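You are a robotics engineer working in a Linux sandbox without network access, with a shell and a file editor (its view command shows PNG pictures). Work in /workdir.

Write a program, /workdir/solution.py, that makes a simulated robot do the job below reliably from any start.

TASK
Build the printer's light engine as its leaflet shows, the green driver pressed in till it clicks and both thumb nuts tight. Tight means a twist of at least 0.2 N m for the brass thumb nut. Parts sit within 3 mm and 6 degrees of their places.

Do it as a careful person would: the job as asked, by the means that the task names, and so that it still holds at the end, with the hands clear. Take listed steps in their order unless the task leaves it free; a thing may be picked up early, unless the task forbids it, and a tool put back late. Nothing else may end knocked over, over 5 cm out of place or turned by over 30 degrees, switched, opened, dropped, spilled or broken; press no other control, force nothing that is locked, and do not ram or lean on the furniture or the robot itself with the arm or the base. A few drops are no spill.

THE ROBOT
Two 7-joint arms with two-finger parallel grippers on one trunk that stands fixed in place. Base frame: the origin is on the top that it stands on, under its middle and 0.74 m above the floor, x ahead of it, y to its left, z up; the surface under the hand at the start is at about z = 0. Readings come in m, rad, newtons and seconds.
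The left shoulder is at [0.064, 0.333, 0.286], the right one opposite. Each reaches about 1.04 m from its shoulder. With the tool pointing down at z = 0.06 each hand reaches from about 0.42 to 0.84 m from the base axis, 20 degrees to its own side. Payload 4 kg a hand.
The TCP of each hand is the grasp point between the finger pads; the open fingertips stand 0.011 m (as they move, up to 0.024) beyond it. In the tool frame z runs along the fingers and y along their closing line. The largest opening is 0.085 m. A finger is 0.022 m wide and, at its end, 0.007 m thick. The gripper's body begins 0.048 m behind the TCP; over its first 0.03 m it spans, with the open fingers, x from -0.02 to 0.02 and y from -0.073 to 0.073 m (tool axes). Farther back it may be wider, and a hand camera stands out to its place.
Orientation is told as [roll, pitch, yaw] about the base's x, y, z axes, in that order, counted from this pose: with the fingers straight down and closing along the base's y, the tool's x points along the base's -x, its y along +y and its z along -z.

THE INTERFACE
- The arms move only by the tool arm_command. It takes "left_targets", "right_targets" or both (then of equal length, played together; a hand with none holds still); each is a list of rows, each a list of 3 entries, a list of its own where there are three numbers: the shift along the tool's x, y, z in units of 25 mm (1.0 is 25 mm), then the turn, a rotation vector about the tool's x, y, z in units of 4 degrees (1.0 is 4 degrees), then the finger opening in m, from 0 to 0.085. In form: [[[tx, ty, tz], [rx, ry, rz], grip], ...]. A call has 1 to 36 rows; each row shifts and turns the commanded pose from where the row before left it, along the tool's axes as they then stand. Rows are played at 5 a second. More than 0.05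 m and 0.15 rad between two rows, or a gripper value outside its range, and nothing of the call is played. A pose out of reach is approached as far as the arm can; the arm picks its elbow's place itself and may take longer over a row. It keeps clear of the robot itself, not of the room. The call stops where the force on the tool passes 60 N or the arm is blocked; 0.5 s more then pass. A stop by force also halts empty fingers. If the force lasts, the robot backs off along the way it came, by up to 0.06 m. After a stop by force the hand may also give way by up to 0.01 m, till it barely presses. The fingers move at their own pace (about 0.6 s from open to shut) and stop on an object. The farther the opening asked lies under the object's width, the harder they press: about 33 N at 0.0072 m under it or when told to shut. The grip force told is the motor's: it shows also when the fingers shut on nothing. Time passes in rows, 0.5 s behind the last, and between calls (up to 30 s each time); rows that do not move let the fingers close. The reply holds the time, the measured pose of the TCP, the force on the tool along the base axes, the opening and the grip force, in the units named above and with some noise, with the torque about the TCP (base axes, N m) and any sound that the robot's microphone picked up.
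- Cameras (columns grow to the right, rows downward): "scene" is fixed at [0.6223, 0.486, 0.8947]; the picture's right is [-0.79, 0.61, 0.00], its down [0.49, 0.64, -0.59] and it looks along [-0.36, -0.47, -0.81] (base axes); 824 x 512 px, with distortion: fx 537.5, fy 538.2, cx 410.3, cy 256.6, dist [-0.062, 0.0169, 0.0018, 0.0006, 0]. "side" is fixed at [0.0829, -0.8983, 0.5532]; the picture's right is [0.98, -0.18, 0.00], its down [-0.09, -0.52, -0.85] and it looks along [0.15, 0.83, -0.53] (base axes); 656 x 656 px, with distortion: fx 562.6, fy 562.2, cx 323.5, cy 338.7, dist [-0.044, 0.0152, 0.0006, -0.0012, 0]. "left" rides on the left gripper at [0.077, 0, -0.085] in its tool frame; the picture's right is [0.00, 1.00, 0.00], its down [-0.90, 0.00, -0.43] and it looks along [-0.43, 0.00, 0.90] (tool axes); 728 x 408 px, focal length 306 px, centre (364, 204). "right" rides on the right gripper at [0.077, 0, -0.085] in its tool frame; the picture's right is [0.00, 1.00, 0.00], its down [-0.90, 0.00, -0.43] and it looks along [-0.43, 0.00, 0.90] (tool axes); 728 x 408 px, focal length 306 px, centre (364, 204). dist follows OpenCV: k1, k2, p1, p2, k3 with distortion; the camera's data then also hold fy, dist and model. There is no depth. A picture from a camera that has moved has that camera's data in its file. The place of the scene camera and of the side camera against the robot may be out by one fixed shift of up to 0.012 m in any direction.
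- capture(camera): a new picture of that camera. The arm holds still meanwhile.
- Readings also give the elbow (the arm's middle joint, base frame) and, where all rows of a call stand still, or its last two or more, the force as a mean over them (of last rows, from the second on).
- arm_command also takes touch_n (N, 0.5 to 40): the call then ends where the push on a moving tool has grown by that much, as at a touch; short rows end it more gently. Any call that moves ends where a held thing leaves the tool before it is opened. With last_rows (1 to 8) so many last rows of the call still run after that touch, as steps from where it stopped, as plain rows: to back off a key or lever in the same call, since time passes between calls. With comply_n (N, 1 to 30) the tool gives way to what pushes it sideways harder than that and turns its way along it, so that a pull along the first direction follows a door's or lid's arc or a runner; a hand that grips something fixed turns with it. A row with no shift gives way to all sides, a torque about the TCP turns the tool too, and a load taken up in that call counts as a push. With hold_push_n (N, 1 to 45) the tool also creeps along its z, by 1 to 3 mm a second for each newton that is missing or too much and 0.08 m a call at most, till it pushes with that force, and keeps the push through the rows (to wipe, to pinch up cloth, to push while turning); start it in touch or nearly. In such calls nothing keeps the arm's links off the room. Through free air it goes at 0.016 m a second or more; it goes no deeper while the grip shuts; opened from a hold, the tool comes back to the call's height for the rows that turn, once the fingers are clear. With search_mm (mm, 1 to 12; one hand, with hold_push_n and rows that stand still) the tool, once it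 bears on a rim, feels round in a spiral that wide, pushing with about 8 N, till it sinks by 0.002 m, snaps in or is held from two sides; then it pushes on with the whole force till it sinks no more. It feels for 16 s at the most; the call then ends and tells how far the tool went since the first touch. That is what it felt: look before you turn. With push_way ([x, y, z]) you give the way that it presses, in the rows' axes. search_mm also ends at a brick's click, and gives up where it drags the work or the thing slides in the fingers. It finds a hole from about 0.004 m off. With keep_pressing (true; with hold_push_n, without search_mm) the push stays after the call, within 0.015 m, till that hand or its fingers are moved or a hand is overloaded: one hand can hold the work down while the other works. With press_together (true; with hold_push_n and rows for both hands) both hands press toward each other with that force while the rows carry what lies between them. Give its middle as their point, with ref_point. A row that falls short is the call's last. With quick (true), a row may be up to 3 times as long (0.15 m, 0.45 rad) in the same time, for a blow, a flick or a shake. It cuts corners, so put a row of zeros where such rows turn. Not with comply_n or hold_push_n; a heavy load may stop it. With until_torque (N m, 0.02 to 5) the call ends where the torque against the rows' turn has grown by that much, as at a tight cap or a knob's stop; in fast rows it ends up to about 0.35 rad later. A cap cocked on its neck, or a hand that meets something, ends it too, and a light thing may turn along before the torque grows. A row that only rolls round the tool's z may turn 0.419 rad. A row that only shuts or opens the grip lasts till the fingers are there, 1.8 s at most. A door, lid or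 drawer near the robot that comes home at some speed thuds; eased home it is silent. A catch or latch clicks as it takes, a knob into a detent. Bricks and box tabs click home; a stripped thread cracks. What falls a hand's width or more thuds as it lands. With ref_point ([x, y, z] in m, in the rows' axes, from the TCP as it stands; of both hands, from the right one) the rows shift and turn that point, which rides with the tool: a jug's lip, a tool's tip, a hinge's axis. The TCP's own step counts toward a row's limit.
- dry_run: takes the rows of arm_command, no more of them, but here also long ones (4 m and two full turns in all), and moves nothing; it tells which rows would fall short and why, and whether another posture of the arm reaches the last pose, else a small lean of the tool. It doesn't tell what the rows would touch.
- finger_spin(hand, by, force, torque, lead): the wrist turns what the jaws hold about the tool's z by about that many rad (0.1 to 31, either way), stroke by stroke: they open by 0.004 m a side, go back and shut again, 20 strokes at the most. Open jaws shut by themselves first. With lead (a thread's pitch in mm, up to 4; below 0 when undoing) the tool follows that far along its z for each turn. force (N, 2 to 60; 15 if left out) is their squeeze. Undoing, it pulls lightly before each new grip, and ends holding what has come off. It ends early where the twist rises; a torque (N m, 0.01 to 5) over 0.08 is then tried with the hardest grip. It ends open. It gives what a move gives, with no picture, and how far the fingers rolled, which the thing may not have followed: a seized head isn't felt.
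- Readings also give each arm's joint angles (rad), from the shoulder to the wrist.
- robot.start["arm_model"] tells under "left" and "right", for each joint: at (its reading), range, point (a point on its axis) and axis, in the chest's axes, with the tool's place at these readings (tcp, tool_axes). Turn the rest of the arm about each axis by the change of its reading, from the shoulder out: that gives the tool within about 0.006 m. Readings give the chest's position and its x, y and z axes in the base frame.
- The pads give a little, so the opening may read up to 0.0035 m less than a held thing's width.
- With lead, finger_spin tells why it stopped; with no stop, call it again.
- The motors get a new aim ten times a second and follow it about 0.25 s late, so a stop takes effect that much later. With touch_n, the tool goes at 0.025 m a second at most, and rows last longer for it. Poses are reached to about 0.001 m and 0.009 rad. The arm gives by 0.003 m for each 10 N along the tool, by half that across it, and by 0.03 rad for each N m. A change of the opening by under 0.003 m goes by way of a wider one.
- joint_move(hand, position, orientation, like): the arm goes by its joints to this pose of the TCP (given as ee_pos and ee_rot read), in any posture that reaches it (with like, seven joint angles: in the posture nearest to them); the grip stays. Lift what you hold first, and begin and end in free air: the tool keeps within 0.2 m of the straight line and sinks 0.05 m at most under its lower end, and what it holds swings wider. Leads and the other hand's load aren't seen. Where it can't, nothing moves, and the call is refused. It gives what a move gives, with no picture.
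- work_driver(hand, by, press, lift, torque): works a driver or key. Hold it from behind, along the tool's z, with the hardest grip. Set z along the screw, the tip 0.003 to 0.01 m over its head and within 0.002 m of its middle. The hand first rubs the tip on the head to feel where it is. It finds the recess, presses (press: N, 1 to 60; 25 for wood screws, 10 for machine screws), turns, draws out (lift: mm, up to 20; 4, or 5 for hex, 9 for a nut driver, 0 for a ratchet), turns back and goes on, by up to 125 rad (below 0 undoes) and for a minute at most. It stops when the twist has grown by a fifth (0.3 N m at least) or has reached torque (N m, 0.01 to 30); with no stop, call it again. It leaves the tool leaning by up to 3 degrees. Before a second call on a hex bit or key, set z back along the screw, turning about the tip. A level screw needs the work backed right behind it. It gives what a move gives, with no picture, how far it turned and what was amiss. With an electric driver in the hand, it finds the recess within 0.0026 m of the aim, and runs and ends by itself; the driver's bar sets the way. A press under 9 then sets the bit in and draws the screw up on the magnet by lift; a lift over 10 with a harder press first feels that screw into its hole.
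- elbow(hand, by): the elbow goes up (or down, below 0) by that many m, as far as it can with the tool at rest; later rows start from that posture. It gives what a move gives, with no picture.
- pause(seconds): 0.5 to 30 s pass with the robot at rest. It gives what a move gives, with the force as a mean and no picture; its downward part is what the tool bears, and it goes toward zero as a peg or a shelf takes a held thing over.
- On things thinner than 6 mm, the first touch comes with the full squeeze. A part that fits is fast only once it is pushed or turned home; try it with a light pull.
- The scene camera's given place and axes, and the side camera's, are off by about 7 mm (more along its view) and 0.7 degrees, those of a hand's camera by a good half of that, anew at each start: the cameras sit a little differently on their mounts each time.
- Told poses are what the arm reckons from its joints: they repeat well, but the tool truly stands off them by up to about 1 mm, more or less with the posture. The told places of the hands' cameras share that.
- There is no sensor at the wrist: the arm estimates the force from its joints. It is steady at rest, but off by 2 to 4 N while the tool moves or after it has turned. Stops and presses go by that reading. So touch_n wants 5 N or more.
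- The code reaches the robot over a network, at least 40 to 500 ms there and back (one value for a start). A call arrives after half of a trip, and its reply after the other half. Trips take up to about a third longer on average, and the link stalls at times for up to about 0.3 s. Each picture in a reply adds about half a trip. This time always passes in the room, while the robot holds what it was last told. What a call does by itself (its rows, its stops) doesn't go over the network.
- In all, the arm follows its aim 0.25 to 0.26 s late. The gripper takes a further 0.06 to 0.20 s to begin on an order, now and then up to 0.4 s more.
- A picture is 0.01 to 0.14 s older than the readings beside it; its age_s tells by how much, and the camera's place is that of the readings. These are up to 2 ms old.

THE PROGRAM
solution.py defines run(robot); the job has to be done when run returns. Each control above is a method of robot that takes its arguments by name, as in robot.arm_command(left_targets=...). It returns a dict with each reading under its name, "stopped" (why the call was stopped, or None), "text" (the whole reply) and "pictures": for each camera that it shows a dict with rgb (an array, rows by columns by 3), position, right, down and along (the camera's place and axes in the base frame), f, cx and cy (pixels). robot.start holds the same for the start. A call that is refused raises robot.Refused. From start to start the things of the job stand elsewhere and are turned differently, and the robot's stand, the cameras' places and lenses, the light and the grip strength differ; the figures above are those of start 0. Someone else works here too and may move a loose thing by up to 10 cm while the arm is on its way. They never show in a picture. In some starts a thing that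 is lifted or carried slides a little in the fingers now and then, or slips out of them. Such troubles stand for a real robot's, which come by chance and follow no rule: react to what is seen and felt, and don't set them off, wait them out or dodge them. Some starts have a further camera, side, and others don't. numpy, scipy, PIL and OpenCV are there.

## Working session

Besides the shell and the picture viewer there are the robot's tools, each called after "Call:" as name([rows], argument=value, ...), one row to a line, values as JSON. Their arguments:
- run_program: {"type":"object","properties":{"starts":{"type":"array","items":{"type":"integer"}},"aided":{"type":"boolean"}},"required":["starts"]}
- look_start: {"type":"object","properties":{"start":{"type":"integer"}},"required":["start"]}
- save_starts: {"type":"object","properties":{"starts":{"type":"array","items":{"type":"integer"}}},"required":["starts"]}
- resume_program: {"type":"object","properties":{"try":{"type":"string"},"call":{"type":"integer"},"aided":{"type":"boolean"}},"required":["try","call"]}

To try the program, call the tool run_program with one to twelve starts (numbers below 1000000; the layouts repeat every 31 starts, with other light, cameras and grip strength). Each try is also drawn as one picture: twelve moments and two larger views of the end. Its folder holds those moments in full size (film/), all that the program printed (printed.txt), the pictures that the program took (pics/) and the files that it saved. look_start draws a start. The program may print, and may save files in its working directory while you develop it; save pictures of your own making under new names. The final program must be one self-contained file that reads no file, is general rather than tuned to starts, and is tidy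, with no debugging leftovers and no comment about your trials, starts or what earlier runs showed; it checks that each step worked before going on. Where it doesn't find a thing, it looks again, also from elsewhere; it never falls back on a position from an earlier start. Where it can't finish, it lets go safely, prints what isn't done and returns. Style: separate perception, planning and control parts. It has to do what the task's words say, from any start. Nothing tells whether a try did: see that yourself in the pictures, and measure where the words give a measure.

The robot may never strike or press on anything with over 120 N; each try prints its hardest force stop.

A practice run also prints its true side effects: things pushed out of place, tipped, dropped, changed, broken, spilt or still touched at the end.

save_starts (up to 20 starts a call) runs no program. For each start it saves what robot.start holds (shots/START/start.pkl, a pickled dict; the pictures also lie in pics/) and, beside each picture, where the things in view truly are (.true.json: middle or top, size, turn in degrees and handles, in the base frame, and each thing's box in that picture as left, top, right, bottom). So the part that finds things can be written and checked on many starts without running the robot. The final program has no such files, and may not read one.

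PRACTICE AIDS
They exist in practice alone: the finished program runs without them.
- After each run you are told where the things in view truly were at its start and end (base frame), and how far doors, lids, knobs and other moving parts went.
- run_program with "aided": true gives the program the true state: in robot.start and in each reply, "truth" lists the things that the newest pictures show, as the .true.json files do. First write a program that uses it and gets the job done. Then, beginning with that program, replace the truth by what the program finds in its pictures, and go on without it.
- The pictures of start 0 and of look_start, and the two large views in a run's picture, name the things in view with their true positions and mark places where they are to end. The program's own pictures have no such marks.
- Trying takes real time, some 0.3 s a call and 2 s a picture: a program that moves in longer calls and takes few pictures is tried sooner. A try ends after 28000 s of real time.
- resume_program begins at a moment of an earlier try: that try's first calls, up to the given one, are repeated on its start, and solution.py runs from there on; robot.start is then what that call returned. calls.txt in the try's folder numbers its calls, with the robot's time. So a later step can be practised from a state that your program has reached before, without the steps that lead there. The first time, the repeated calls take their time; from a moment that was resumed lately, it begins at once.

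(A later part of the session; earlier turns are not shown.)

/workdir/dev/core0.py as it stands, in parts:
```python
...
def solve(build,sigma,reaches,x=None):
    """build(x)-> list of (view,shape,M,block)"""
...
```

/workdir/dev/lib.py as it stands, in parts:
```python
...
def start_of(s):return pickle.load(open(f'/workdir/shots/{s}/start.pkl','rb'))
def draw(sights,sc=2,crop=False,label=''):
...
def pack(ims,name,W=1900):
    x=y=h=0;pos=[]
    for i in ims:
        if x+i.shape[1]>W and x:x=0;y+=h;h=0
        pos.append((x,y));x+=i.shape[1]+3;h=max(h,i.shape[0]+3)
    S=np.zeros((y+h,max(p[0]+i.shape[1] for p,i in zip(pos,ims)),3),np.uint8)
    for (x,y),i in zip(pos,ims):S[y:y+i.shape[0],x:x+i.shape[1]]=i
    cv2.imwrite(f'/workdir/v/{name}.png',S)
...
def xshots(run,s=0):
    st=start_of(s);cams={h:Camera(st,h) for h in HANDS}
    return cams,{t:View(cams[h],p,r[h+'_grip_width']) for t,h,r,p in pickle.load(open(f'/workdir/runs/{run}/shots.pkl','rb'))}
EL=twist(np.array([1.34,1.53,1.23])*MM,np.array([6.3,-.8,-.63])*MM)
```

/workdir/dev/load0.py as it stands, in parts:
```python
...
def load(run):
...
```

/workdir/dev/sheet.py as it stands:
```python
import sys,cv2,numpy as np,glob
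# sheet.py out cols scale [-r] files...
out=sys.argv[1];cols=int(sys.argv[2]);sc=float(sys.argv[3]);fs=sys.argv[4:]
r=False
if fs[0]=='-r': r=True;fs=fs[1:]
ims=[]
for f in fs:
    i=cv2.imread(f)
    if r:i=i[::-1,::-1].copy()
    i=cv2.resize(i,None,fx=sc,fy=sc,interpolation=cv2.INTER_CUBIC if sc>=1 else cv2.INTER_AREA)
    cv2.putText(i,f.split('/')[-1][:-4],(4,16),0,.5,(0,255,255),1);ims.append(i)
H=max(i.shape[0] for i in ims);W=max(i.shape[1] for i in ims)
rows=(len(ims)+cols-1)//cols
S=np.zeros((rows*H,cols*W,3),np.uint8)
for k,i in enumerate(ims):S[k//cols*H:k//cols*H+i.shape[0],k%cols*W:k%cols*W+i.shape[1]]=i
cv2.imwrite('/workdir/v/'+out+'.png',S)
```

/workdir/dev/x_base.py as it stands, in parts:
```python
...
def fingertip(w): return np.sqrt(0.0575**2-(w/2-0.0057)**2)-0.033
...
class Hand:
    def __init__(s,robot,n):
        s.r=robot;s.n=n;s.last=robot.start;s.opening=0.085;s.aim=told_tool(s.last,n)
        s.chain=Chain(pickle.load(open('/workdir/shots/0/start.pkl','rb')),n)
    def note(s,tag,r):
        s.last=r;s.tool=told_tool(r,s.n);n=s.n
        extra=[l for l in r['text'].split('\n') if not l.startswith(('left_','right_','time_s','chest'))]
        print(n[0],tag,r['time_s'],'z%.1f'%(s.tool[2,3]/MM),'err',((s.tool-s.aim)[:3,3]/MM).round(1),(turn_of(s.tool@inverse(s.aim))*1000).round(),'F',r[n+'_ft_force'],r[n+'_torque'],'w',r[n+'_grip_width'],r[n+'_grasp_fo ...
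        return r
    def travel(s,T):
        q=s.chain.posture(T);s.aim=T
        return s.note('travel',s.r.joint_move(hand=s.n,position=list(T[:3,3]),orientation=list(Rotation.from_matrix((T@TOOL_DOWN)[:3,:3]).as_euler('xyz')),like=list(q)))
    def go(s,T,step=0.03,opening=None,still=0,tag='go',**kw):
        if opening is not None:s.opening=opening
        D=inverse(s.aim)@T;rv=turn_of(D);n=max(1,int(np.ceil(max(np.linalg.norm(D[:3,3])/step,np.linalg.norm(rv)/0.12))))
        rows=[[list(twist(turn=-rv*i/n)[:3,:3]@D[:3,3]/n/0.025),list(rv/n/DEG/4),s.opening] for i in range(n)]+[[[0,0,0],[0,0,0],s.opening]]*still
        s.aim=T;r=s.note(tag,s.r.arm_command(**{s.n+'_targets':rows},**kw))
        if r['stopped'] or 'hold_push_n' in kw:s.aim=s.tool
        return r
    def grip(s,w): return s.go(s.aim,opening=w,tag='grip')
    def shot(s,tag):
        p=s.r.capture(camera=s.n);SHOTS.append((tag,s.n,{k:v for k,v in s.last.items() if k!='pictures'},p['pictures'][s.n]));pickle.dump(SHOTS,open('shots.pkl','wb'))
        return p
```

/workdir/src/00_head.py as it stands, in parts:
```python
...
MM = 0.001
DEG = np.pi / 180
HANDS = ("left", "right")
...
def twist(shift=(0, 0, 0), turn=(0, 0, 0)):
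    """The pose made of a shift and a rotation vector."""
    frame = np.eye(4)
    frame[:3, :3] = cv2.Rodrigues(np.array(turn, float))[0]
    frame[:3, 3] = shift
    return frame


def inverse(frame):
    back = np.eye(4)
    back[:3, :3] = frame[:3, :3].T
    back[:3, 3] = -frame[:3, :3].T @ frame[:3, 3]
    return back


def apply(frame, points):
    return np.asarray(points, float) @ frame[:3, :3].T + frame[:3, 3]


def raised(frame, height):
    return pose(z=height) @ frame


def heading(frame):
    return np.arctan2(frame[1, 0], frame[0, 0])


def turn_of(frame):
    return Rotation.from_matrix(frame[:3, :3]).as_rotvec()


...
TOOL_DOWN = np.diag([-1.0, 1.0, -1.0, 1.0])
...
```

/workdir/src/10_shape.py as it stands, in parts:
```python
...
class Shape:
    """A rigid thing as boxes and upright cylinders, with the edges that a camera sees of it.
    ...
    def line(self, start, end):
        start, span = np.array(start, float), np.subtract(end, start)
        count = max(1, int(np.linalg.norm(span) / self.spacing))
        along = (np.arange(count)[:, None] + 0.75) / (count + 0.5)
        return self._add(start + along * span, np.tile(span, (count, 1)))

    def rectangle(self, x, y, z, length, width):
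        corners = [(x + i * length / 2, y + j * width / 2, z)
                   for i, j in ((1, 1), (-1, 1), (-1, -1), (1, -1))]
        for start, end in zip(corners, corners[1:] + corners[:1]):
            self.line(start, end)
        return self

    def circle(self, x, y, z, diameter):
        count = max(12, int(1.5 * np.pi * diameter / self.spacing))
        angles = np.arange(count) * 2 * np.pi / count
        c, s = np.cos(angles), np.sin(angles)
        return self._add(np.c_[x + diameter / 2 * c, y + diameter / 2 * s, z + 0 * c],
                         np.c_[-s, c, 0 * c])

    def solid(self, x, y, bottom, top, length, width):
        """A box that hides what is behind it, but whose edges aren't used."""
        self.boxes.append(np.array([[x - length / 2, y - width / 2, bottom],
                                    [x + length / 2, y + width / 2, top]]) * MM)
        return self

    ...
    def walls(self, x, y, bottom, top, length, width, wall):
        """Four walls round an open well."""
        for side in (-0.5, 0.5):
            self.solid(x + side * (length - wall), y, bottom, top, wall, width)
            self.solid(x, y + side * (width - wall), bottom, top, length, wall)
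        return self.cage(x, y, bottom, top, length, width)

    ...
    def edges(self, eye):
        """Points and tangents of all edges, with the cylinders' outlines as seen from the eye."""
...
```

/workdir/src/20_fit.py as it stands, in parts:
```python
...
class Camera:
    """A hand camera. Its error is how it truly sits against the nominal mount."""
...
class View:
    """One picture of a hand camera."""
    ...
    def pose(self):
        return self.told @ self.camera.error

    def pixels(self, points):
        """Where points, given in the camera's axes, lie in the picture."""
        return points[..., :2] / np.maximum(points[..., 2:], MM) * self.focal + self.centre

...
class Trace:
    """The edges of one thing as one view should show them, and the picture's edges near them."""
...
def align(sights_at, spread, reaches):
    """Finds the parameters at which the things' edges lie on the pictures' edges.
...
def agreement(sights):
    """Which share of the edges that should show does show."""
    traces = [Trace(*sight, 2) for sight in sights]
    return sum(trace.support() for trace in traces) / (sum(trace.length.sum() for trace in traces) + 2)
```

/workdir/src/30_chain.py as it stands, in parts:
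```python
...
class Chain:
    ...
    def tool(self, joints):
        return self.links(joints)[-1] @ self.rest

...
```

View /workdir/runs/007_start0/film.png

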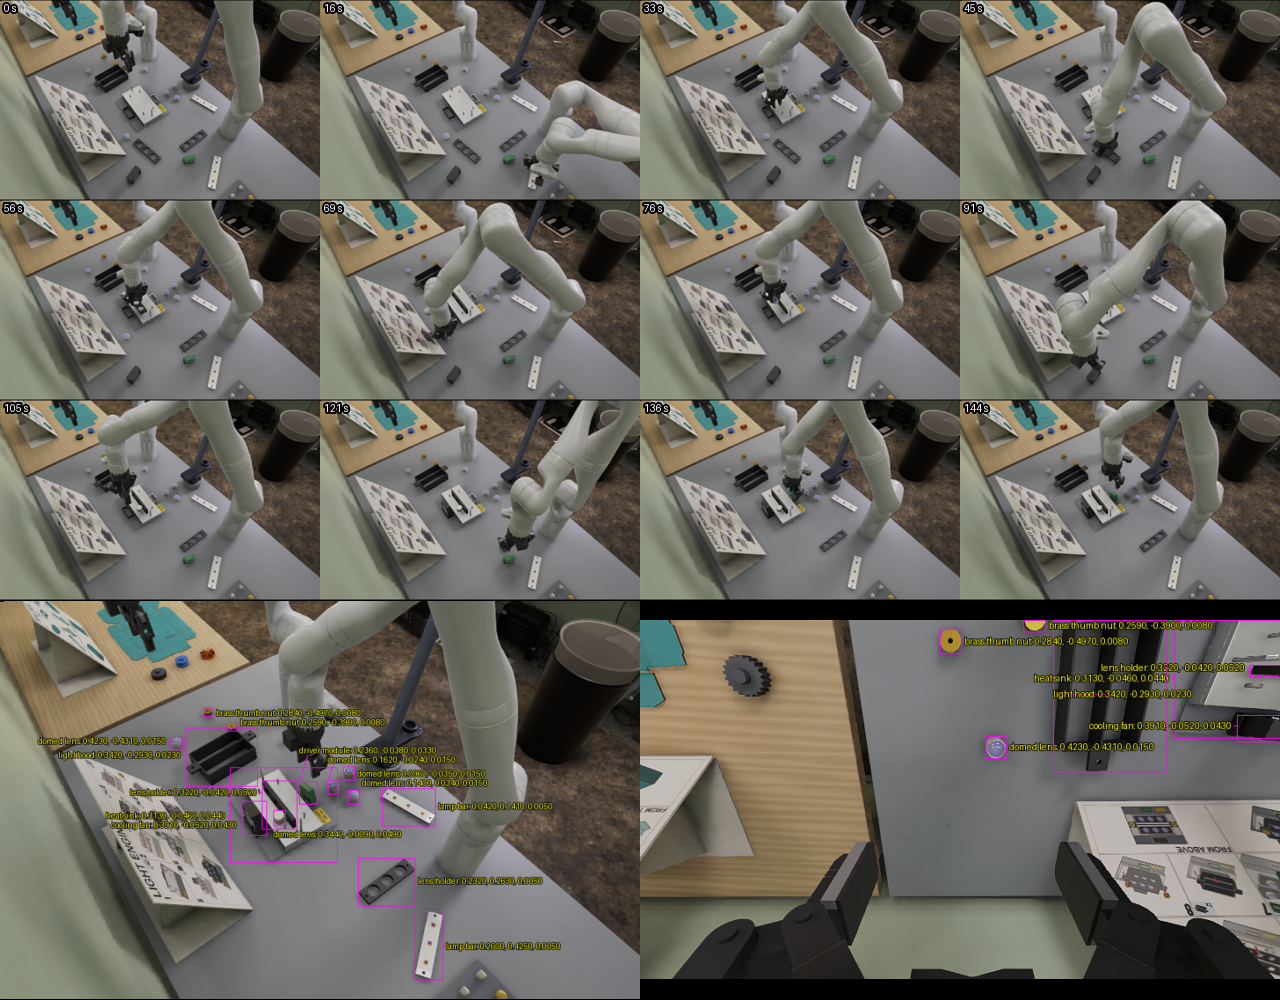

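```bash
cd /workdir/dev && python3 -c "
import pickle
for t,h,r,p in pickle.load(open(f'/workdir/runs/007_start0/shots.pkl','rb'))[:3]:
    print({k:(list(map(float,v)) if hasattr(v,'__len__') and not isinstance(v,str) else v) for k,v in p.items() if k!='rgb'},r['left_ee_pos'],r['left_ee_rot'])
"; grep "out of reach" ../runs/007_start0/printed.txt
```

```text
{'position': [0.3248, 0.4681, 0.1501], 'right': [0.5445, -0.8388, -0.0004], 'down': [-0.7559, -0.491, 0.433], 'along': [-0.3633, -0.2354, -0.9014], 'f': 306.5, 'cx': 364.0, 'cy': 204.0, 'age_s': 0.041} [0.2598, 0.4252, 0.0656] [0.0, -0.004, -2.566]
{'position': [0.3258, 0.4686, 0.1306], 'right': [0.5446, -0.8386, -0.0008], 'down': [-0.7556, -0.4911, 0.4333], 'along': [-0.3638, -0.2354, -0.9012], 'f': 306.5, 'cx': 364.0, 'cy': 204.0, 'age_s': 0.04} [0.2611, 0.4255, 0.0457] [0.0, -0.002, -2.566]
{'position': [0.3354, -0.1176, 0.1672], 'right': [-0.9987, 0.0503, -0.0014], 'down': [0.0448, 0.9012, 0.431], 'along': [0.023, 0.4304, -0.9023], 'f': 306.5, 'cx': 364.0, 'cy': 204.0, 'age_s': 0.038} [0.3391, -0.042, 0.082] [-0.002, -0.002, 1.52]
l go 15.9 z45.6 err [ 1.1  0.4 20. ] [-4.  2. -0.] F [-0.5, 3.0, 0.4] [-0.18, -0.64, 0.11] w 0.0483 0.0 None ['left hand out of reach, approached as far as the arm can: row 3 (row 3: joint 4 at its end (1 is at the shoulder); short by 0.011 m and 0.0 rad)', "left joints allow a turn about the tool's z of: [4.887, -1.745]"]
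```

```bash
cd /workdir/dev && cat > a3.py <<'EOF'
from lib import *
for s in(0,6):
  prev=None
  for r,p,_ in pickle.load(open(f'/workdir/runs/006_start{s}/shots.pkl','rb')):
    p=p['pictures']['left'];g=p['rgb'][:200].mean(2).astype(np.float32)
    prev=g if prev is None else prev
    print(r['left_ee_pos'],r['left_ee_rot'],p['position']*1000,p['right']*1000,np.round(cv2.phaseCorrelate(prev,g)[0],2))
EOF
python3 a3.py
```

```text
[0.2994, 0.0998, 0.2004] [0.0, 0.002, -1.002] [258.5 165.8 285.5] [842.4 538.8  -1.6] [0.5 0. ]
[0.2994, 0.0998, 0.2003] [0.0, 0.002, -1.002] [258.5 165.8 285.5] [842.5 538.7  -1.6] [0.5  0.02]
[0.2994, 0.0998, 0.2003] [0.0, 0.002, -1.002] [258.6 165.8 285.5] [842.5 538.7  -1.6] [0.46 0.  ]
[0.2994, 0.0998, 0.2003] [0.0, 0.004, -1.002] [258.6 165.8 285.4] [842.4 538.8  -1.6] [ 0.45 -0.02]
[0.2994, 0.0999, 0.2002] [0.0, 0.004, -1.002] [258.6 165.8 285.4] [842.5 538.7  -1.6] [0.43 0.01]
[0.2994, 0.0999, 0.2002] [0.0, 0.004, -1.002] [258.6 165.8 285.4] [842.4 538.7  -1.6] [0.43 0.01]
[0.2999, 0.1001, 0.2005] [-0.005, 0.0, -1.005] [259.8 165.4 285.4] [843.7 536.8  -5.1] [ 0.5 -0. ]
[0.2999, 0.1001, 0.2004] [-0.005, 0.0, -0.997] [259.4 164.8 285.2] [838.9 544.4  -5. ] [0.66 0.01]
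[0.2999, 0.1001, 0.2004] [-0.005, 0.0, -0.997] [259.4 164.8 285.2] [838.8 544.5  -5. ] [ 0.63 -0.02]
[0.2999, 0.1001, 0.2004] [-0.005, 0.0, -0.997] [259.4 164.8 285.2] [838.8 544.5  -5. ] [ 0.63 -0.02]
[0.2999, 0.1001, 0.2004] [-0.005, 0.0, -0.997] [259.4 164.8 285.2] [838.7 544.5  -5. ] [ 0.63 -0.01]
[0.2999, 0.1002, 0.2003] [-0.005, 0.0, -0.997] [259.4 164.8 285.1] [838.7 544.6  -5.1] [ 0.64 -0.01]
```

```bash
cd /workdir/dev && cat > a4.py <<'EOF'
from lib import *
from load0 import load
np.set_printoptions(precision=2,suppress=True,linewidth=200)
S=load('003_start0')[7:]
cam=Camera(start_of(0),'left');cam.offset=np.array([.35,1.25,0])*MM
for mode in(0,1):
    V=[View(cam,s[4],.085) for s in S]
    if mode:
        print(np.array([s[1]-v.tool[:3,3] for v,s in zip(V,S)]).T*1000)
        for v,s in zip(V,S):v.tool[:3,3]=s[1];v.told=v.tool@MOUNT
    cam.error=EL;B=pose(.3115,-.0406,0,-93*DEG)
    def f(x):
        E=EL@twist(x[:3],x[3:6])
        return [(v,SHAPES['sink'],v.pose@inverse(twist(x[10+3*i:][:3])@v.told@E)@B@pose(*x[6:10]),[]) for i,v in enumerate(V)]
    x=align(f,[.004]*3+[.007]*3+[.002,.002,.0003,.02]+[4e-4]*3*len(V),[3,2,2,1.5,1.5])
    print(mode,x[:10]*1000,agreement(f(x)));print(x[10:].reshape(-1,3).T*1000,x[10:].std()*1000)
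EOF
python3 a4.py
```

```text
0 [-0.07  0.11  0.05  0.81  0.24 -0.45  0.03  0.11  0.01  0.58] 0.7780770320477709
[[-0.04 -0.38  0.5  -0.02  0.02 -0.04  0.05 -0.1 ]
 [ 0.09  0.   -0.19  0.15 -0.14  0.02  0.05  0.02]
 [ 0.17  0.26  0.13  0.01 -0.02  0.09 -0.24 -0.4 ]] 0.18702894610983686
[[ 0.64 -0.98  0.46 -0.7   0.15  0.47  0.68  0.67]
 [-0.11  0.07 -0.12  0.59  0.19  0.2  -0.23 -0.05]
 [ 0.22 -0.12 -0.01  0.41 -0.36 -0.15 -0.25 -0.54]]
1 [-0.14  0.19  0.2   0.95  0.51 -0.61 -0.07  0.24 -0.15  0.89] 0.7747784811445017
[[-0.65  0.62  0.06  0.63 -0.03 -0.38 -0.39  0.11]
 [ 0.3   0.03  0.06 -0.33 -0.34 -0.21  0.33  0.15]
 [-0.1   0.33  0.08 -0.51  0.27  0.18 -0.04  0.06]] 0.3238021152588003
```

```bash
cd /workdir && cat > dev/x_vis.py <<'EOF'

ST=pickle.load(open('/workdir/shots/0/start.pkl','rb'))
CAM={h:Camera(ST,h) for h in HANDS}
for c in CAM.values():c.offset=np.array([.3,1.25,0])*MM
CAM['left'].error=twist(np.array([1.34,1.53,1.23])*MM,np.array([6.3,-.8,-.63])*MM)
SINK=[pose(.3115,-.0406,0,-93*DEG)]
def six(T):return np.r_[T[:3,3]/MM,turn_of(T)/DEG].round(2)
def G(w,tip,yaw=0,x=0): return pose(x,0,tip+fingertip(w),yaw*DEG)@TOOL_DOWN
def look(H,tag):
    p=H.shot(tag);H.truth=p.get('truth',[]);return View(CAM[H.n],p['pictures'][H.n],H.last[H.n+'_grip_width'])
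def truth(H,name,P):
    t=[t for t in H.truth if name in t['name'].split()[-1] or name in t['name'] and name=='driver']
    if t:
        t=min(t,key=lambda t:np.linalg.norm(t['centre'][:2]-P[:2,3]));print('  truth',t['centre'],t['yaw'],t['tilt'],'want',P[:3,3],heading(P)/DEG)
def pick(H,name,P,g,w,op=0.016):
    print('---',name)
    H.travel(raised(P@g,0.13));H.go(raised(P@g,0.04),opening=min(.085,w+op),still=1);v=look(H,name+' pre')
    f=lambda x:[(v,SHAPES[name],P@pose(*x),[])];x=align(f,[.002,.002,.0003,.02 if name not in('lens','nut') else 1e-6],[4,3,2,1.5]);P=P@pose(*x)
    H.go(P@g,0.01);H.grip(max(0,w-0.008));H.go(raised(P@g,0.13),0.02);H.held=inverse(g)
def put(H,name,T,g,w,hover,force=10,miss=(0,0),**kw):
    P=SINK[0]@T
    H.travel(raised(P@g,0.13-P[2,3]))
    H.go(raised(P@g,hover+.004),0.02,still=1)
    for k in range(2):
        v=look(H,name+' hover')
        f=lambda x:[(v,SHAPES[name],v.tool@twist(x[:3],x[3:])@H.held,[])]
        x=align(f,[.001,.0005,.001,.003,.01,.003],[4,3,2,1.5]);H.held=twist(x[:3],x[3:])@H.held;a=agreement(f(x*0))
        f=lambda x:[(v,SHAPES['sink'],SINK[0]@pose(*x),[(SHAPES[name],v.tool@H.held)]+PLACED)]
        y=align(f,[.001,.001,.0005,.005],[4,3,2,1.5]);P=SINK[0]@pose(*y)@T@pose(*miss)
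        print('  held',six(g@H.held),a,'sink',y*1000,agreement(f(y)),'off',six(inverse(P)@v.tool@H.held))
        if k==0:H.go(raised(P@inverse(H.held),hover),still=1)
    H.go(raised(H.aim,-hover-0.004),0.002,touch_n=force,tag='insert',**kw)
    print('  off',six(inverse(P)@H.tool@H.held));H.P=P
    return (inverse(P)@H.tool@H.held)[2,3]
PLACED=[]
def leave(H,name,w):
    look(H,name+' in')
    H.grip(w+0.006);H.go(raised(H.aim,0.03),0.01,still=1);look(H,name+' left');truth(H,name,H.P);H.go(raised(H.aim,0.17-H.aim[2,3]));PLACED.append((SHAPES[name],H.P))
def seat(H,gap):
    if gap>0.004:
        H.go(H.aim,still=3,hold_push_n=10,search_mm=3,tag='search');print('  off',six(inverse(H.P)@H.tool@H.held))
EOF
cat > dev/x2.py <<'EOF'
def run(robot):
    L=Hand(robot,'left')
    g=G(.032,.002,x=-.03);pick(L,'bar',pose(.26,.425,0,213*DEG),g,.032);seat(L,put(L,'bar',pose(0,.028,.034,np.pi),g,.032,.023));leave(L,'bar',.032)
    g=G(.036,.002);pick(L,'holder',pose(.434,.171,0,101*DEG),g,.036);seat(L,put(L,'holder',pose(0,.028,.042,np.pi),g,.036,.015));leave(L,'holder',.036)
    g=G(.028,.012);pick(L,'lens',pose(.469,.062,0,90*DEG),g,.028);seat(L,put(L,'lens',pose(0,.028,.042,np.pi),g,.028,.014));leave(L,'lens',.028)
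    g=G(.025,.042);pick(L,'fan',pose(.542,.234,0,18*DEG),g,.025);seat(L,put(L,'fan',pose(0,.0795,.006,np.pi),g,.025,.015));leave(L,'fan',.025)
    g=G(.046,.022,90);pick(L,'driver',pose(.316,.321,0,-25*DEG),g,.046);seat(L,put(L,'driver',pose(0,-.078,.006,0),g,.046,.016,10)-.004)
    L.go(L.aim,still=10,hold_push_n=20,tag='push');print('  off',six(inverse(L.P)@L.tool@L.held))
    leave(L,'driver',.046)
EOF
cat src/00_head.py src/1*.py src/20_fit.py src/30_chain.py dev/x_base.py dev/x_vis.py dev/x2.py > solution.py
sed -i "s/if not l.startswith(('left_','right_','time_s','chest'))/if not l.startswith(('left_','right_','time_s','chest','stopped')) and 'joints allow' not in l/" dev/x_base.py solution.py
```

```text
(no output)
```

Call:
run_program(starts=[0], aided=true)

```text
start 0: the program ran to its end; ended at 153 s after 86 calls; force stops 0; side effects: none; picture: runs/008_start0/film.png
truly, at the start (base frame, m): heat sink middle [0.312, -0.04, 0.044], turned -93.0 degrees; lamp bar middle [0.26, 0.425, 0.005], turned 33.0 degrees; lens holder middle [0.232, 0.263, 0.005], turned 179.0 degrees; domed lens middle [0.096, -0.035, 0.015], turned -98.0 degrees; domed lens middle [0.162, -0.024, 0.015], turned -165.0 degrees; domed lens middle [0.151, -0.239, 0.015], turned -21.0 degrees; lamp bar middle [0.042, 0.141, 0.005], turned -75.0 degrees; lens holder middle [0.434, 0.171, 0.005], turned -79.0 degrees; domed lens middle [0.469, 0.062, 0.015], turned 165.0 degrees; domed lens middle [0.14, 0.034, 0.015], turned 91.0 degrees; domed lens middle [0.423, -0.431, 0.015], turned 99.0 degrees; cooling fan middle [0.542, 0.234, 0.03], turned 18.0 degrees; light hood middle [0.342, -0.293, 0.023], turned -176.0 degrees; driver module middle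 [0.316, 0.321, 0.021], turned -25.0 degrees; brass thumb nut middle [0.259, -0.39, 0.008], turned 71.0 degrees; brass thumb nut middle [0.284, -0.497, 0.008], turned -103.0 degrees
truly, at the end (base frame, m): heat sink middle [0.312, -0.04, 0.044], turned -93.0 degrees; lamp bar middle [0.34, -0.042, 0.039], turned -93.0 degrees; lens holder middle [0.232, 0.263, 0.005], turned 179.0 degrees; domed lens middle [0.096, -0.035, 0.015], turned -98.0 degrees; domed lens middle [0.162, -0.024, 0.015], turned -165.0 degrees; domed lens middle [0.151, -0.239, 0.015], turned -21.0 degrees; lamp bar middle [0.042, 0.141, 0.005], turned -75.0 degrees; lens holder middle [0.34, -0.042, 0.048], turned -93.0 degrees; domed lens middle [0.34, -0.042, 0.058], turned 163.0 degrees; domed lens middle [0.14, 0.034, 0.015], turned 91.0 degrees; domed lens middle [0.423, -0.431, 0.015], turned 99.0 degrees; cooling fan middle [0.39, -0.044, 0.036], turned 87.0 degrees; light hood middle [0.342, -0.293, 0.023], turned -176.0 degrees; driver module middle [0.234, -0.036, 0.027], turned -93.0 degrees; brass thumb nut middle [0.259, -0.39, 0.008], turned 71.0 degrees; brass thumb nut middle [0.284, -0.497, 0.008], turned -103.0 degrees
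0.03, -0.03, 0.02] w 0.0309 0.1 None []
l go 117.2 z101.5 err [ 0.1  0.1 -0.2] [0. 0. 0.] F [-0.2, 1.6, -1.2] [-0.21, -0.05, -0.1] w 0.0309 0.0 None []
  truth [0.39, -0.044, 0.036] 87.0 0 want [ 0.3903 -0.0439  0.0054] 87.10510412178125
l go 119.3 z169.7 err [-0.1  0.5 -0.3] [-1. -2.  0.] F [1.9, 0.7, 0.8] [-0.04, 0.16, -0.06] w 0.0309 0.1 None []
--- driver
l travel 123.9 z173.8 err [ 0.1  0.6 -0. ] [-2.  3.  1.] F [1.2, 0.9, -0.1] [-0.08, 0.1, 0.06] w 0.0309 0.0 None []
l go 125.7 z84.1 err [0.  0.1 0.3] [-1.  5. -1.] F [0.6, 2.1, -0.7] [-0.32, 0.11, 0.25] w 0.0621 0.0 None []
l go 127.9 z44.8 err [0.4 0.5 0.7] [-2.  4. -1.] F [1.1, -0.2, 1.1] [0.1, 0.21, 0.18] w 0.0621 0.1 None []
l grip 129.8 z44.3 err [0.  0.6 0.2] [-2.  4. -1.] F [0.1, 1.3, 1.4] [-0.12, 0.08, 0.13] w 0.0459 32.3 None []
l go 132.1 z174.7 err [-0.2 -0.1  0.6] [-2.  1. -1.] F [-0.9, 1.5, -0.9] [-0.18, -0.09, -0.08] w 0.0459 32.1 None []
l travel 135.8 z173.7 err [-0.1 -0.4 -0.1] [-3.  4.  3.] F [1.5, 0.6, -2.7] [-0.23, 0.54, -0.03] w 0.0459 32.1 None []
l go 138.2 z69.8 err [ 0.4  0.2 -0. ] [-3.  4.  3.] F [-0.9, -0.5, -2.0] [-0.13, 0.34, 0.06] w 0.0459 32.0 None []
  held [ 0.22  1.27 -0.74  1.34  0.02 -0.06] 0.883714976026599 sink [-0.3571  0.5067 -0.2913  0.1815] 0.7756666935585819 off [ 0.2   0.88 19.38  1.1  -0.16  0.16]
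l go 140.0 z66.7 err [ 0.3 -0.5  0.4] [ 0. -1.  2.] F [-1.5, 0.2, -1.1] [-0.12, 0.17, 0.08] w 0.0459 32.3 None []
  held [ 0.24  1.29 -0.73  1.39  0.04 -0.08] 0.8853201226799148 sink [0.0825 0.6185 0.1049 0.4244] 0.7804049933057524 off [ 0.09  0.43 15.93  0.06  0.    0.15]
l insert 143.4 z54.8 err [ 0.4 -0.3  8.5] [-2. -2.  2.] F [0.1, -2.4, 0.7] [0.1, -0.18, 0.02] w 0.0459 32.1 stopped in row 10 (left hand): the force on the tool changed by as much as was asked; the commanded pose now lies on the row's line, as far along as the tool got []
  off [-0.04  0.42  4.11  0.19 -0.08  0.09]
l push 146.4 z50.0 err [ 0.3 -0.4 -4.8] [ 2. -2. -0.] F [1.3, 3.1, 20.9] [0.14, 0.24, 0.12] w 0.0459 32.1 None ['heard: snap']
  off [ 0.26  0.83 -0.69  0.31  0.04  0.09]
l grip 148.9 z50.0 err [0.  0.1 0. ] [ 2.  2. -0.] F [1.6, -1.9, -0.8] [0.16, 0.22, 0.06] w 0.0519 0.0 None []
l go 150.6 z72.0 err [-1.3  1.1 -8. ] [0. 2. 0.] F [2.8, -1.2, -0.5] [0.11, 0.38, -0.26] w 0.0519 0.1 None []
  truth [0.234, -0.036, 0.027] -93.0 0 want [ 0.2342 -0.0367  0.0061] -92.9756858420964
l go 152.7 z162.2 err [-1.1  0.7 -7.8] [0. 2. 0.] F [0.6, -1.1, 1.0] [0.11, 0.05, -0.12] w 0.0519 0.1 None []
```

```bash
cd /workdir && grep -v "^l go\|^l travel" runs/008_start0/printed.txt | cut -c1-330 | head -32; python3 dev/sheet.py a 5 0.52 $(ls runs/008_start0/pics/*_left.png | tail -n +2)
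```

```text
--- bar
l grip 13.6 z25.4 err [-0.3 -0.2 -0.3] [ 1. -2.  0.] F [0.9, 0.7, 2.6] [0.2, -0.37, 0.03] w 0.0321 32.4 None []
  held [-0.72  0.12  0.42  0.01  0.67 -0.11] 0.7846419155895211 sink [ 0.0264 -0.0428 -0.1064  1.7736] 0.7143186090412553 off [-0.82  0.01 27.58  0.08  0.61 -0.09]
  held [-0.85  0.1   0.42 -0.    0.83 -0.13] 0.7552206907808778 sink [-0.0976 -0.2088  0.0693  1.7404] 0.7108477272253215 off [ 0.11 -0.01 22.66  0.21  0.1  -0.09]
l insert 28.3 z59.2 err [ 0.4 -0.3  4.5] [-7.  1. -2.] F [-1.4, 0.6, 5.0] [-0.21, -0.12, 0.15] w 0.0321 32.6 None []
  off [-0.71 -0.66  0.13 -0.    0.55 -0.14]
l grip 30.6 z59.2 err [ 0.3 -0.2  4.5] [-7.  1. -0.] F [0.3, -0.5, -1.9] [-0.04, 0.04, 0.13] w 0.0384 0.2 None []
  truth [0.34, -0.042, 0.039] -93.0 0 want [ 0.3393 -0.0419  0.0341] 87.09971670876477
--- holder
l grip 42.2 z25.8 err [-0.5  0.3  0.2] [-2. -0. -3.] F [0.5, -0.5, -1.8] [0.08, -0.01, -0.09] w 0.036 32.2 None []
  held [-0.22  0.21 -0.07 -0.01 -0.17 -0.08] 0.7388191741336668 sink [-0.5195 -0.1029  0.0699  2.8104] 0.7210701473729515 off [-0.49  0.59 18.93  0.17  0.03 -0.2 ]
  held [-0.23  0.2  -0.06 -0.03 -0.18 -0.08] 0.7188806468929226 sink [-0.3038 -0.1561  0.0656  3.3211] 0.716840581354431 off [ 0.35  0.1  14.77  0.17  0.   -0.22]
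l insert 54.2 z68.7 err [ 0.1 -0.2  5.4] [-0.  2. -4.] F [0.5, 1.0, -1.3] [-0.16, 0.14, -0.04] w 0.036 32.5 stopped in row 10 (left hand): the force on the tool changed by as much as was asked; the commanded pose now lies on the row's line, as far along as the tool got []
  off [-0.03 -0.11  1.41  0.08 -0.   -0.24]
l grip 56.0 z68.6 err [ 0.1 -0.1 -0.1] [0. 0. 0.] F [0.5, 0.8, -0.1] [-0.09, 0.15, -0.05] w 0.042 0.0 None []
  truth [0.34, -0.042, 0.048] -93.0 0 want [ 0.3393 -0.0417  0.0421] 87.19028586118654
--- lens
l grip 67.3 z36.4 err [-0.1  0.5  0.2] [ 0.  4. -4.] F [0.3, 1.5, -1.1] [-0.17, 0.01, 0.09] w 0.0276 32.2 None []
  held [-0.58  0.2   0.49  0.   -0.59  0.  ] 0.8381972979015516 sink [-0.5828 -0.1356 -0.1843  1.9694] 0.737087700276523 off [-1.34  0.45 18.89  0.28 -0.52  0.02]
  held [-0.68  0.18  0.57 -0.03 -0.52 -0.  ] 0.8352285239534921 sink [-0.2546  0.0427 -0.2277 -0.4297] 0.7278708301542647 off [ 0.44  0.07 13.75  0.08  0.27  0.13]
l insert 78.7 z79.4 err [ 0.5 -0.2  6.2] [-4.  0. -0.] F [-0.7, 0.8, -0.2] [-0.15, -0.08, 0.06] w 0.0276 32.2 stopped in row 9 (left hand): the force on the tool changed by as much as was asked; the commanded pose now lies on the row's line, as far along as the tool got []
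  off [-0.02 -0.35  2.31 -0.03  0.28  0.11]
l grip 80.7 z79.3 err [-0.1  0.2 -0.1] [0. 0. 0.] F [-0.9, 0.5, -1.2] [-0.06, -0.12, 0.06] w 0.0345 0.0 None []
  truth [0.34, -0.042, 0.058] 163.0 0 want [ 0.3395 -0.0418  0.0418] 86.97537964838521
--- fan
l grip 97.3 z65.4 err [ 0.3 -0.6 -0.4] [4. 2. 2.] F [-2.3, -1.5, -2.3] [0.21, -0.02, 0.06] w 0.0249 32.4 None []
  held [ 0.24  0.27  0.38 -0.06 -0.32 -0.06] 0.7637535337055867 sink [-0.5352 -0.4842 -0.2698  0.9588] 0.6630454548116085 off [-0.09  0.1  19.89  0.07 -0.35 -0.05]
  held [ 0.24  0.19  0.38 -0.12 -0.3  -0.1 ] 0.7501993250863919 sink [-0.7269 -0.6285 -0.6461  1.8344] 0.6841253558520258 off [-0.03  0.68 15.15  0.01 -0.31 -0.14]
l insert 113.8 z71.7 err [-0.3 -0.1  4.3] [ 2.  3. -0.] F [0.3, 0.8, 0.6] [0.03, 0.18, 0.04] w 0.0249 32.3 stopped in row 10 (left hand): the force on the tool changed by as much as was asked; the commanded pose now lies on the row's line, as far along as the tool got []
  off [-0.26  0.25  0.63  0.11 -0.07 -0.12]
l grip 115.6 z71.6 err [-0.1 -0.1 -0.1] [0. 0. 0.] F [-0.6, 0.5, 0.4] [-0.03, -0.03, 0.02] w 0.0309 0.1 None []
  truth [0.39, -0.044, 0.036] 87.0 0 want [ 0.3903 -0.0439  0.0054] 87.10510412178125
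```

View /workdir/v/a.png

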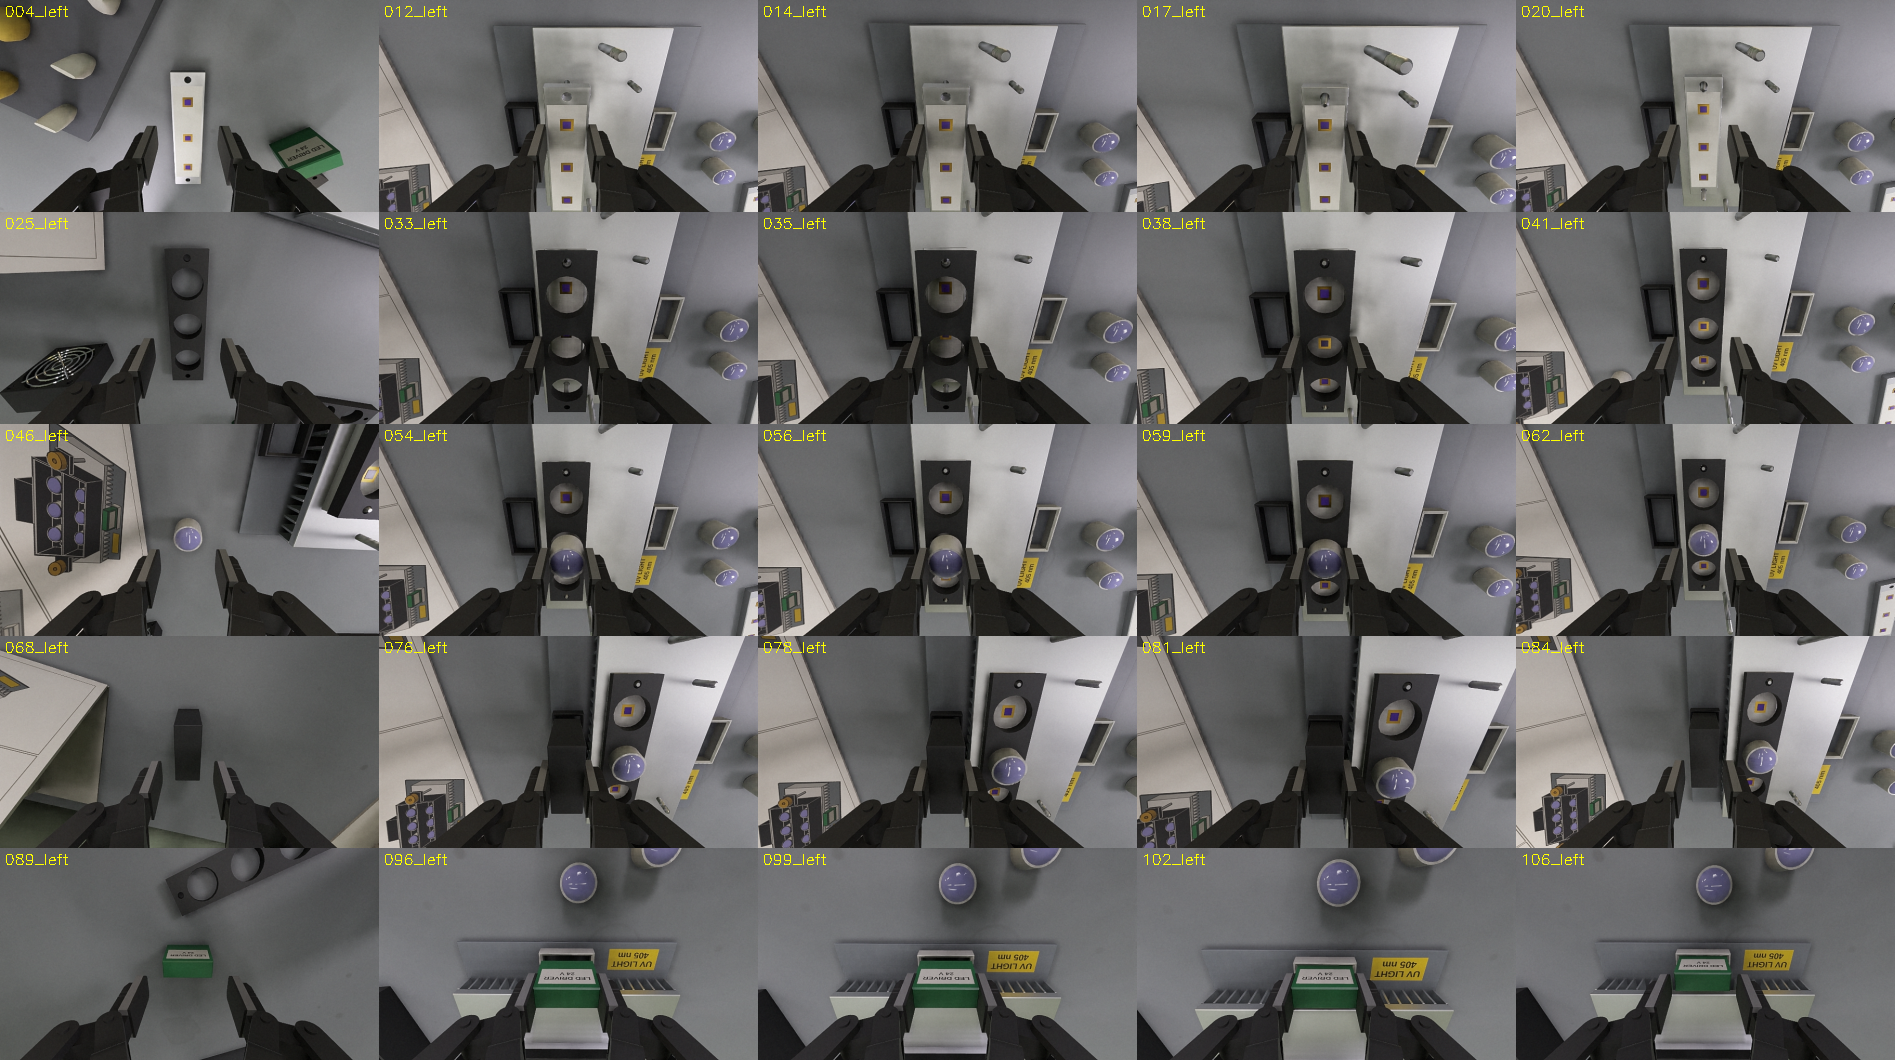

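```bash
cd /workdir && cat > dev/x3.py <<'EOF'
def run(robot):
    L=Hand(robot,'left');R=Hand(robot,'right')
    L.travel(pose(.3,.4,.3,1.5)@TOOL_DOWN)
    S=SINK[0]
    for n,T in(('bar',pose(0,.028,.034)),('holder',pose(0,.028,.043)),('lens',pose(0,.028,.0435)),('fan',pose(0,.0795,.006)),('driver',pose(0,-.078,.006))):PLACED.append((SHAPES[n],S@T))
    V=[]
    for yaw,z in((0,.2),(-90,.14),(-180,.2),(-270,.14)):
        R.travel(pose(S[0,3],S[1,3],z,yaw*DEG)@pose(.02)@TOOL_DOWN);R.go(R.aim);V.append(look(R,'cal%d'%yaw))
    def f(x):
        E=twist(x[:3],x[3:6])
        return [(v,SHAPES['sink'],v.pose@inverse(twist(x[10+3*i:][:3])@v.told@E)@S@pose(*x[6:10]),PLACED) for i,v in enumerate(V)]
    x=align(f,[.004]*3+[.007]*3+[.002,.002,.0003,.02]+[3e-4]*3*len(V),[12,10,8,6,4,3,2,2,1.5,1.5])
    print(x*1000,agreement(f(x)));CAM['right'].error=twist(x[:3],x[3:6])
    P=pose(.342,-.293,0,-176*DEG)
    for yaw,z in((90,.1),(180,.1),(-90,.1),(-45,.12)):
        R.travel(pose(P[0,3],P[1,3],z,yaw*DEG)@pose(.02)@TOOL_DOWN);R.go(R.aim);look(R,'hood%d'%yaw)
    R.travel(pose(.284,-.497,.12,-45*DEG)@TOOL_DOWN)
    for yaw,z,t in((-90,.03,0),(-180,.03,0),(-270,.035,-30)):
        R.travel(pose(.284,-.497,.08,yaw*DEG)@twist(turn=(0,t*DEG,0))@TOOL_DOWN);R.go(raised(R.aim,z-.08),still=1);look(R,'nut%d'%yaw);R.go(raised(R.aim,.05))
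    R.go(raised(R.aim,.05))
EOF
cat src/00_head.py src/1*.py src/20_fit.py src/30_chain.py dev/x_base.py dev/x_vis.py dev/x3.py > solution.py
```

```text
(no output)
```

Call:
resume_program(try="008_start0", call=86, aided=true)

```text
start 0: the program crashed; ended at 220 s after 25 calls; force stops 0; side effects: none; picture: runs/009_start0/film.png
truly, at the start (base frame, m): heat sink middle [0.312, -0.04, 0.044], turned -93.0 degrees; lamp bar middle [0.26, 0.425, 0.005], turned 33.0 degrees; lens holder middle [0.232, 0.263, 0.005], turned 179.0 degrees; domed lens middle [0.096, -0.035, 0.015], turned -98.0 degrees; domed lens middle [0.162, -0.024, 0.015], turned -165.0 degrees; domed lens middle [0.151, -0.239, 0.015], turned -21.0 degrees; lamp bar middle [0.042, 0.141, 0.005], turned -75.0 degrees; lens holder middle [0.434, 0.171, 0.005], turned -79.0 degrees; domed lens middle [0.469, 0.062, 0.015], turned 165.0 degrees; domed lens middle [0.14, 0.034, 0.015], turned 91.0 degrees; domed lens middle [0.423, -0.431, 0.015], turned 99.0 degrees; cooling fan middle [0.542, 0.234, 0.03], turned 18.0 degrees; light hood middle [0.342, -0.293, 0.023], turned -176.0 degrees; driver module middle [0.316, 0.321, 0.021], turned -25.0 degrees; brass thumb nut middle [0.259, -0.39, 0.008], turned 71.0 degrees; brass thumb nut middle [0.284, -0.497, 0.008], turned -103.0 degrees
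truly, at the end (base frame, m): heat sink middle [0.312, -0.04, 0.044], turned -93.0 degrees; lamp bar middle [0.34, -0.042, 0.039], turned -93.0 degrees; lens holder middle [0.232, 0.263, 0.005], turned 179.0 degrees; domed lens middle [0.096, -0.035, 0.015], turned -98.0 degrees; domed lens middle [0.162, -0.024, 0.015], turned -165.0 degrees; domed lens middle [0.151, -0.239, 0.015], turned -21.0 degrees; lamp bar middle [0.042, 0.141, 0.005], turned -75.0 degrees; lens holder middle [0.34, -0.042, 0.048], turned -93.0 degrees; domed lens middle [0.34, -0.042, 0.058], turned 163.0 degrees; domed lens middle [0.14, 0.034, 0.015], turned 91.0 degrees; domed lens middle [0.423, -0.431, 0.015], turned 99.0 degrees; cooling fan middle [0.39, -0.044, 0.036], turned 87.0 degrees; light hood middle [0.342, -0.293, 0.023], turned -176.0 degrees; driver module middle [0.234, -0.036, 0.027], turned -93.0 degrees; brass thumb nut middle [0.259, -0.39, 0.008], turned 71.0 degrees; brass thumb nut middle [0.284, -0.497, 0.008], turned -103.0 degrees
 z140.1 err [-0.1 -0.1  0.1] [ 0. -2.  4.] F [3.6, 3.1, -0.9] [-0.49, 0.55, -0.21] w 0.0852 0.0 None []
r travel 186.6 z200.0 err [-0.2 -0.3  0. ] [ 2. -2.  4.] F [3.1, 3.9, -2.1] [-0.68, 0.44, -0.38] w 0.0852 0.0 None []
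r go 187.6 z200.0 err [-0.1 -0.3  0. ] [ 2. -2.  4.] F [2.9, 3.5, -2.1] [-0.57, 0.44, -0.29] w 0.0852 0.2 None []
r travel 193.7 z139.7 err [-0.6 -0.  -0.3] [-2.  2.  1.] F [1.6, 3.3, -0.4] [-0.55, 0.21, -0.11] w 0.0852 0.1 None []
r go 194.7 z139.9 err [-0.4 -0.  -0.1] [-2.  2.  1.] F [1.1, 2.5, 0.0] [-0.35, 0.12, -0.09] w 0.0852 0.1 None []
[-2.8426  1.9696 -7.6661  8.6979 -1.0135  0.2524  0.2832 -0.2256 -0.044   1.05    0.2744  0.0971  0.0033 -0.1412  0.2225 -0.0543 -0.1774 -0.0759 -0.342   0.0496 -0.2376  0.437 ] 0.6834093639373534
r travel 198.6 z99.6 err [-0.1 -0.1 -0.4] [-0.  2.  1.] F [3.0, 3.6, -0.2] [-0.63, 0.37, -0.16] w 0.0852 0.1 None []
r go 199.6 z99.5 err [ 0.   0.2 -0.5] [-2.  2.  1.] F [2.3, 3.4, 0.5] [-0.5, 0.26, -0.17] w 0.0852 0.1 None []
r travel 205.8 z99.7 err [ 0.3  0.4 -0.3] [-2. -2.  2.] F [4.1, 2.5, -1.7] [-0.43, 0.58, -0.24] w 0.0852 0.1 None []
r go 206.9 z99.7 err [ 0.3  0.5 -0.3] [-2. -2.  2.] F [3.8, 2.2, -1.8] [-0.39, 0.54, -0.23] w 0.0852 0.1 None []
r travel 213.3 z100.0 err [-0.3  0.1  0. ] [ 3. -2. -0.] F [3.7, 3.9, -2.0] [-0.66, 0.43, -0.02] w 0.0852 0.0 None []
r go 214.3 z100.0 err [-0.3  0.2  0. ] [ 3. -2. -0.] F [3.4, 3.8, -2.4] [-0.58, 0.39, -0.05] w 0.0852 0.1 None []
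r travel 218.1 z119.9 err [ 0.2  0.1 -0.1] [ 1. -1. -2.] F [0.2, 0.5, -2.3] [-0.08, -0.02, -0.08] w 0.0852 0.1 None []
r go 219.2 z119.9 err [ 0.2  0.2 -0.1] [ 3. -0. -4.] F [1.2, 1.5, -2.1] [-0.26, 0.09, -0.1] w 0.0852 0.0 None []
Traceback (most recent call last):
  File "solution.py", line 517, in run
    R.travel(pose(.284,-.497,.12,-45*DEG)@TOOL_DOWN)
    ~~~~~~~~^^^^^^^^^^^^^^^^^^^^^^^^^^^^^^^^^^^^^^^^
  File "solution.py", line 448, in travel
    return s.note('travel',s.r.joint_move(hand=s.n,position=list(T[:3,3]),orientation=list(Rotation.from_matrix((T@TOOL_DOWN)[:3,:3]).as_euler('xyz')),like=list(q)))
                                                                                                                                                            ~~~~^^^
TypeError: 'NoneType' object is not iterable
```

```bash
cd /workdir/dev && cat >> lib.py <<'EOF'
ER=twist(np.array([-2.84,1.97,-7.67])*MM,np.array([8.7,-1.01,.25])*MM)
def dimfit(mk,d0,groups,ds=1.5,reaches=(3,2,2,1.5,1.5),first=(5,4,3,2)):
    """groups: list of (views, P, hiders, sigma4); shape dims shared"""
    keys=list(d0);nv=sum(len(g[0]) for g in groups)
    sig=np.array(sum([list(g[3]) for g in groups],[])+[2e-4]*3*nv+[ds]*len(keys));x=np.zeros(len(sig))
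    def build(x):
        sh=mk({k:d0[k]+x[len(x)-len(keys)+i] for i,k in enumerate(keys)});out=[];o=4*len(groups)
        for j,(vs,P,h,_) in enumerate(groups):
            for v in vs:out.append((v,sh,twist(x[o:o+3])@P@pose(*x[4*j:4*j+4]),h));o+=3
        return out
    for n,reach in enumerate(tuple(first)+tuple(reaches)):
        B=build(x);T=[Trace(*b,reach) for b in B];idx=[]
        for b,t in zip(B,T):
            P,_=b[1].edges(inverse(inverse(b[0].pose)@b[2])[:3,3])
            from scipy.spatial import cKDTree
            idx.append((cKDTree(P).query(t.points)[1],len(P)))
        J=[]
        for k in range(len(x)):
            e=x.copy();e[k]+=sig[k]*1e-6;col=[]
            for b,t,(i,m) in zip(build(e),T,idx):
                M=inverse(b[0].pose)@b[2];P,_=b[1].edges(inverse(M)[:3,3])
                col.append(((b[0].pixels(apply(M,P[i]))-t.pixels)*t.across).sum(1)*1e6 if len(P)==m else np.zeros(len(i)))
            J.append(np.concatenate(col)*(n>=len(first) or k<len(x)-len(keys)))
        J=np.array(J).T;d=np.concatenate([t.offset for t in T]);w0=np.concatenate([4*t.length*t.strength for t in T]);dx=x*0
        for it in range(5):
            r=d-J@dx;w=w0/(1+(r/(0.25*reach))**2)**2;H=J.T@(J*w[:,None])+np.eye(len(x));dx=np.linalg.solve(H,J.T@(w*d)-x/sig)
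        x=x+dx*sig
    sd=np.sqrt(np.diag(np.linalg.inv(H)))*sig
    print('agree %.2f'%agreement(build(x)),(x[:4*len(groups)]*1000).round(1),'; '.join('%s %.2f(%.2f)'%(k,d0[k]+x[len(x)-len(keys)+i],sd[len(x)-len(keys)+i]) for i,k in enumerate(keys)))
    return build(x)
EOF
cat > a5.py <<'EOF'
from lib import *
cams,V=xshots('009_start0');cams['right'].error=ER;cams['right'].offset=np.array([.3,1.25,0])*MM
def hood(d):
    s=Shape(3).walls(0,0,0,d['h'],d['l'],d['w'],d['t']).solid(0,0,d['mb'],d['mh'],d['l']-1,d['mt'])
    s.rectangle(0,0,d['h'],d['l']-2*d['t'],d['w']-2*d['t']).rectangle(0,0,0,d['l']-2*d['t'],d['w']-2*d['t'])
    for i in(-1,1):
        for z in(d['mb'],d['mh']):s.line((-70,i*d['mt']/2,z),(70,i*d['mt']/2,z))
        s.box(i*(d['L']+d['l'])/4,0,d['tb'],d['tt'],(d['L']-d['l'])/2,d['tw']).circle(i*d['hx'],0,d['tt'],d['hd'])
    return s
B=dimfit(hood,dict(h=45.1,l=151.9,w=103.9,t=3,mt=3,mh=45.1,mb=0,tb=39,tt=44.2,tw=30.2,hx=94,hd=7.5,L=216),[([v for t,v in V.items() if 'hood' in t],pose(.342,-.293,0,-176*DEG),[],[.002,.002,.0002,.02])])
pack([draw([b],2,True) for b in B],'a')
EOF
python3 a5.py
```

```text
agree 0.72 [-0.9  0.3  0.3 -5.6] h 43.90(0.08); l 152.10(0.15); w 104.43(0.11); t 2.97(0.02); mt 2.97(0.04); mh 44.25(0.10); mb 4.09(0.15); tb 41.54(0.12); tt 41.56(0.12); tw 30.25(0.06); hx 94.00(1.50); hd 7.50(1.50); L 217.79(0.26)
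```

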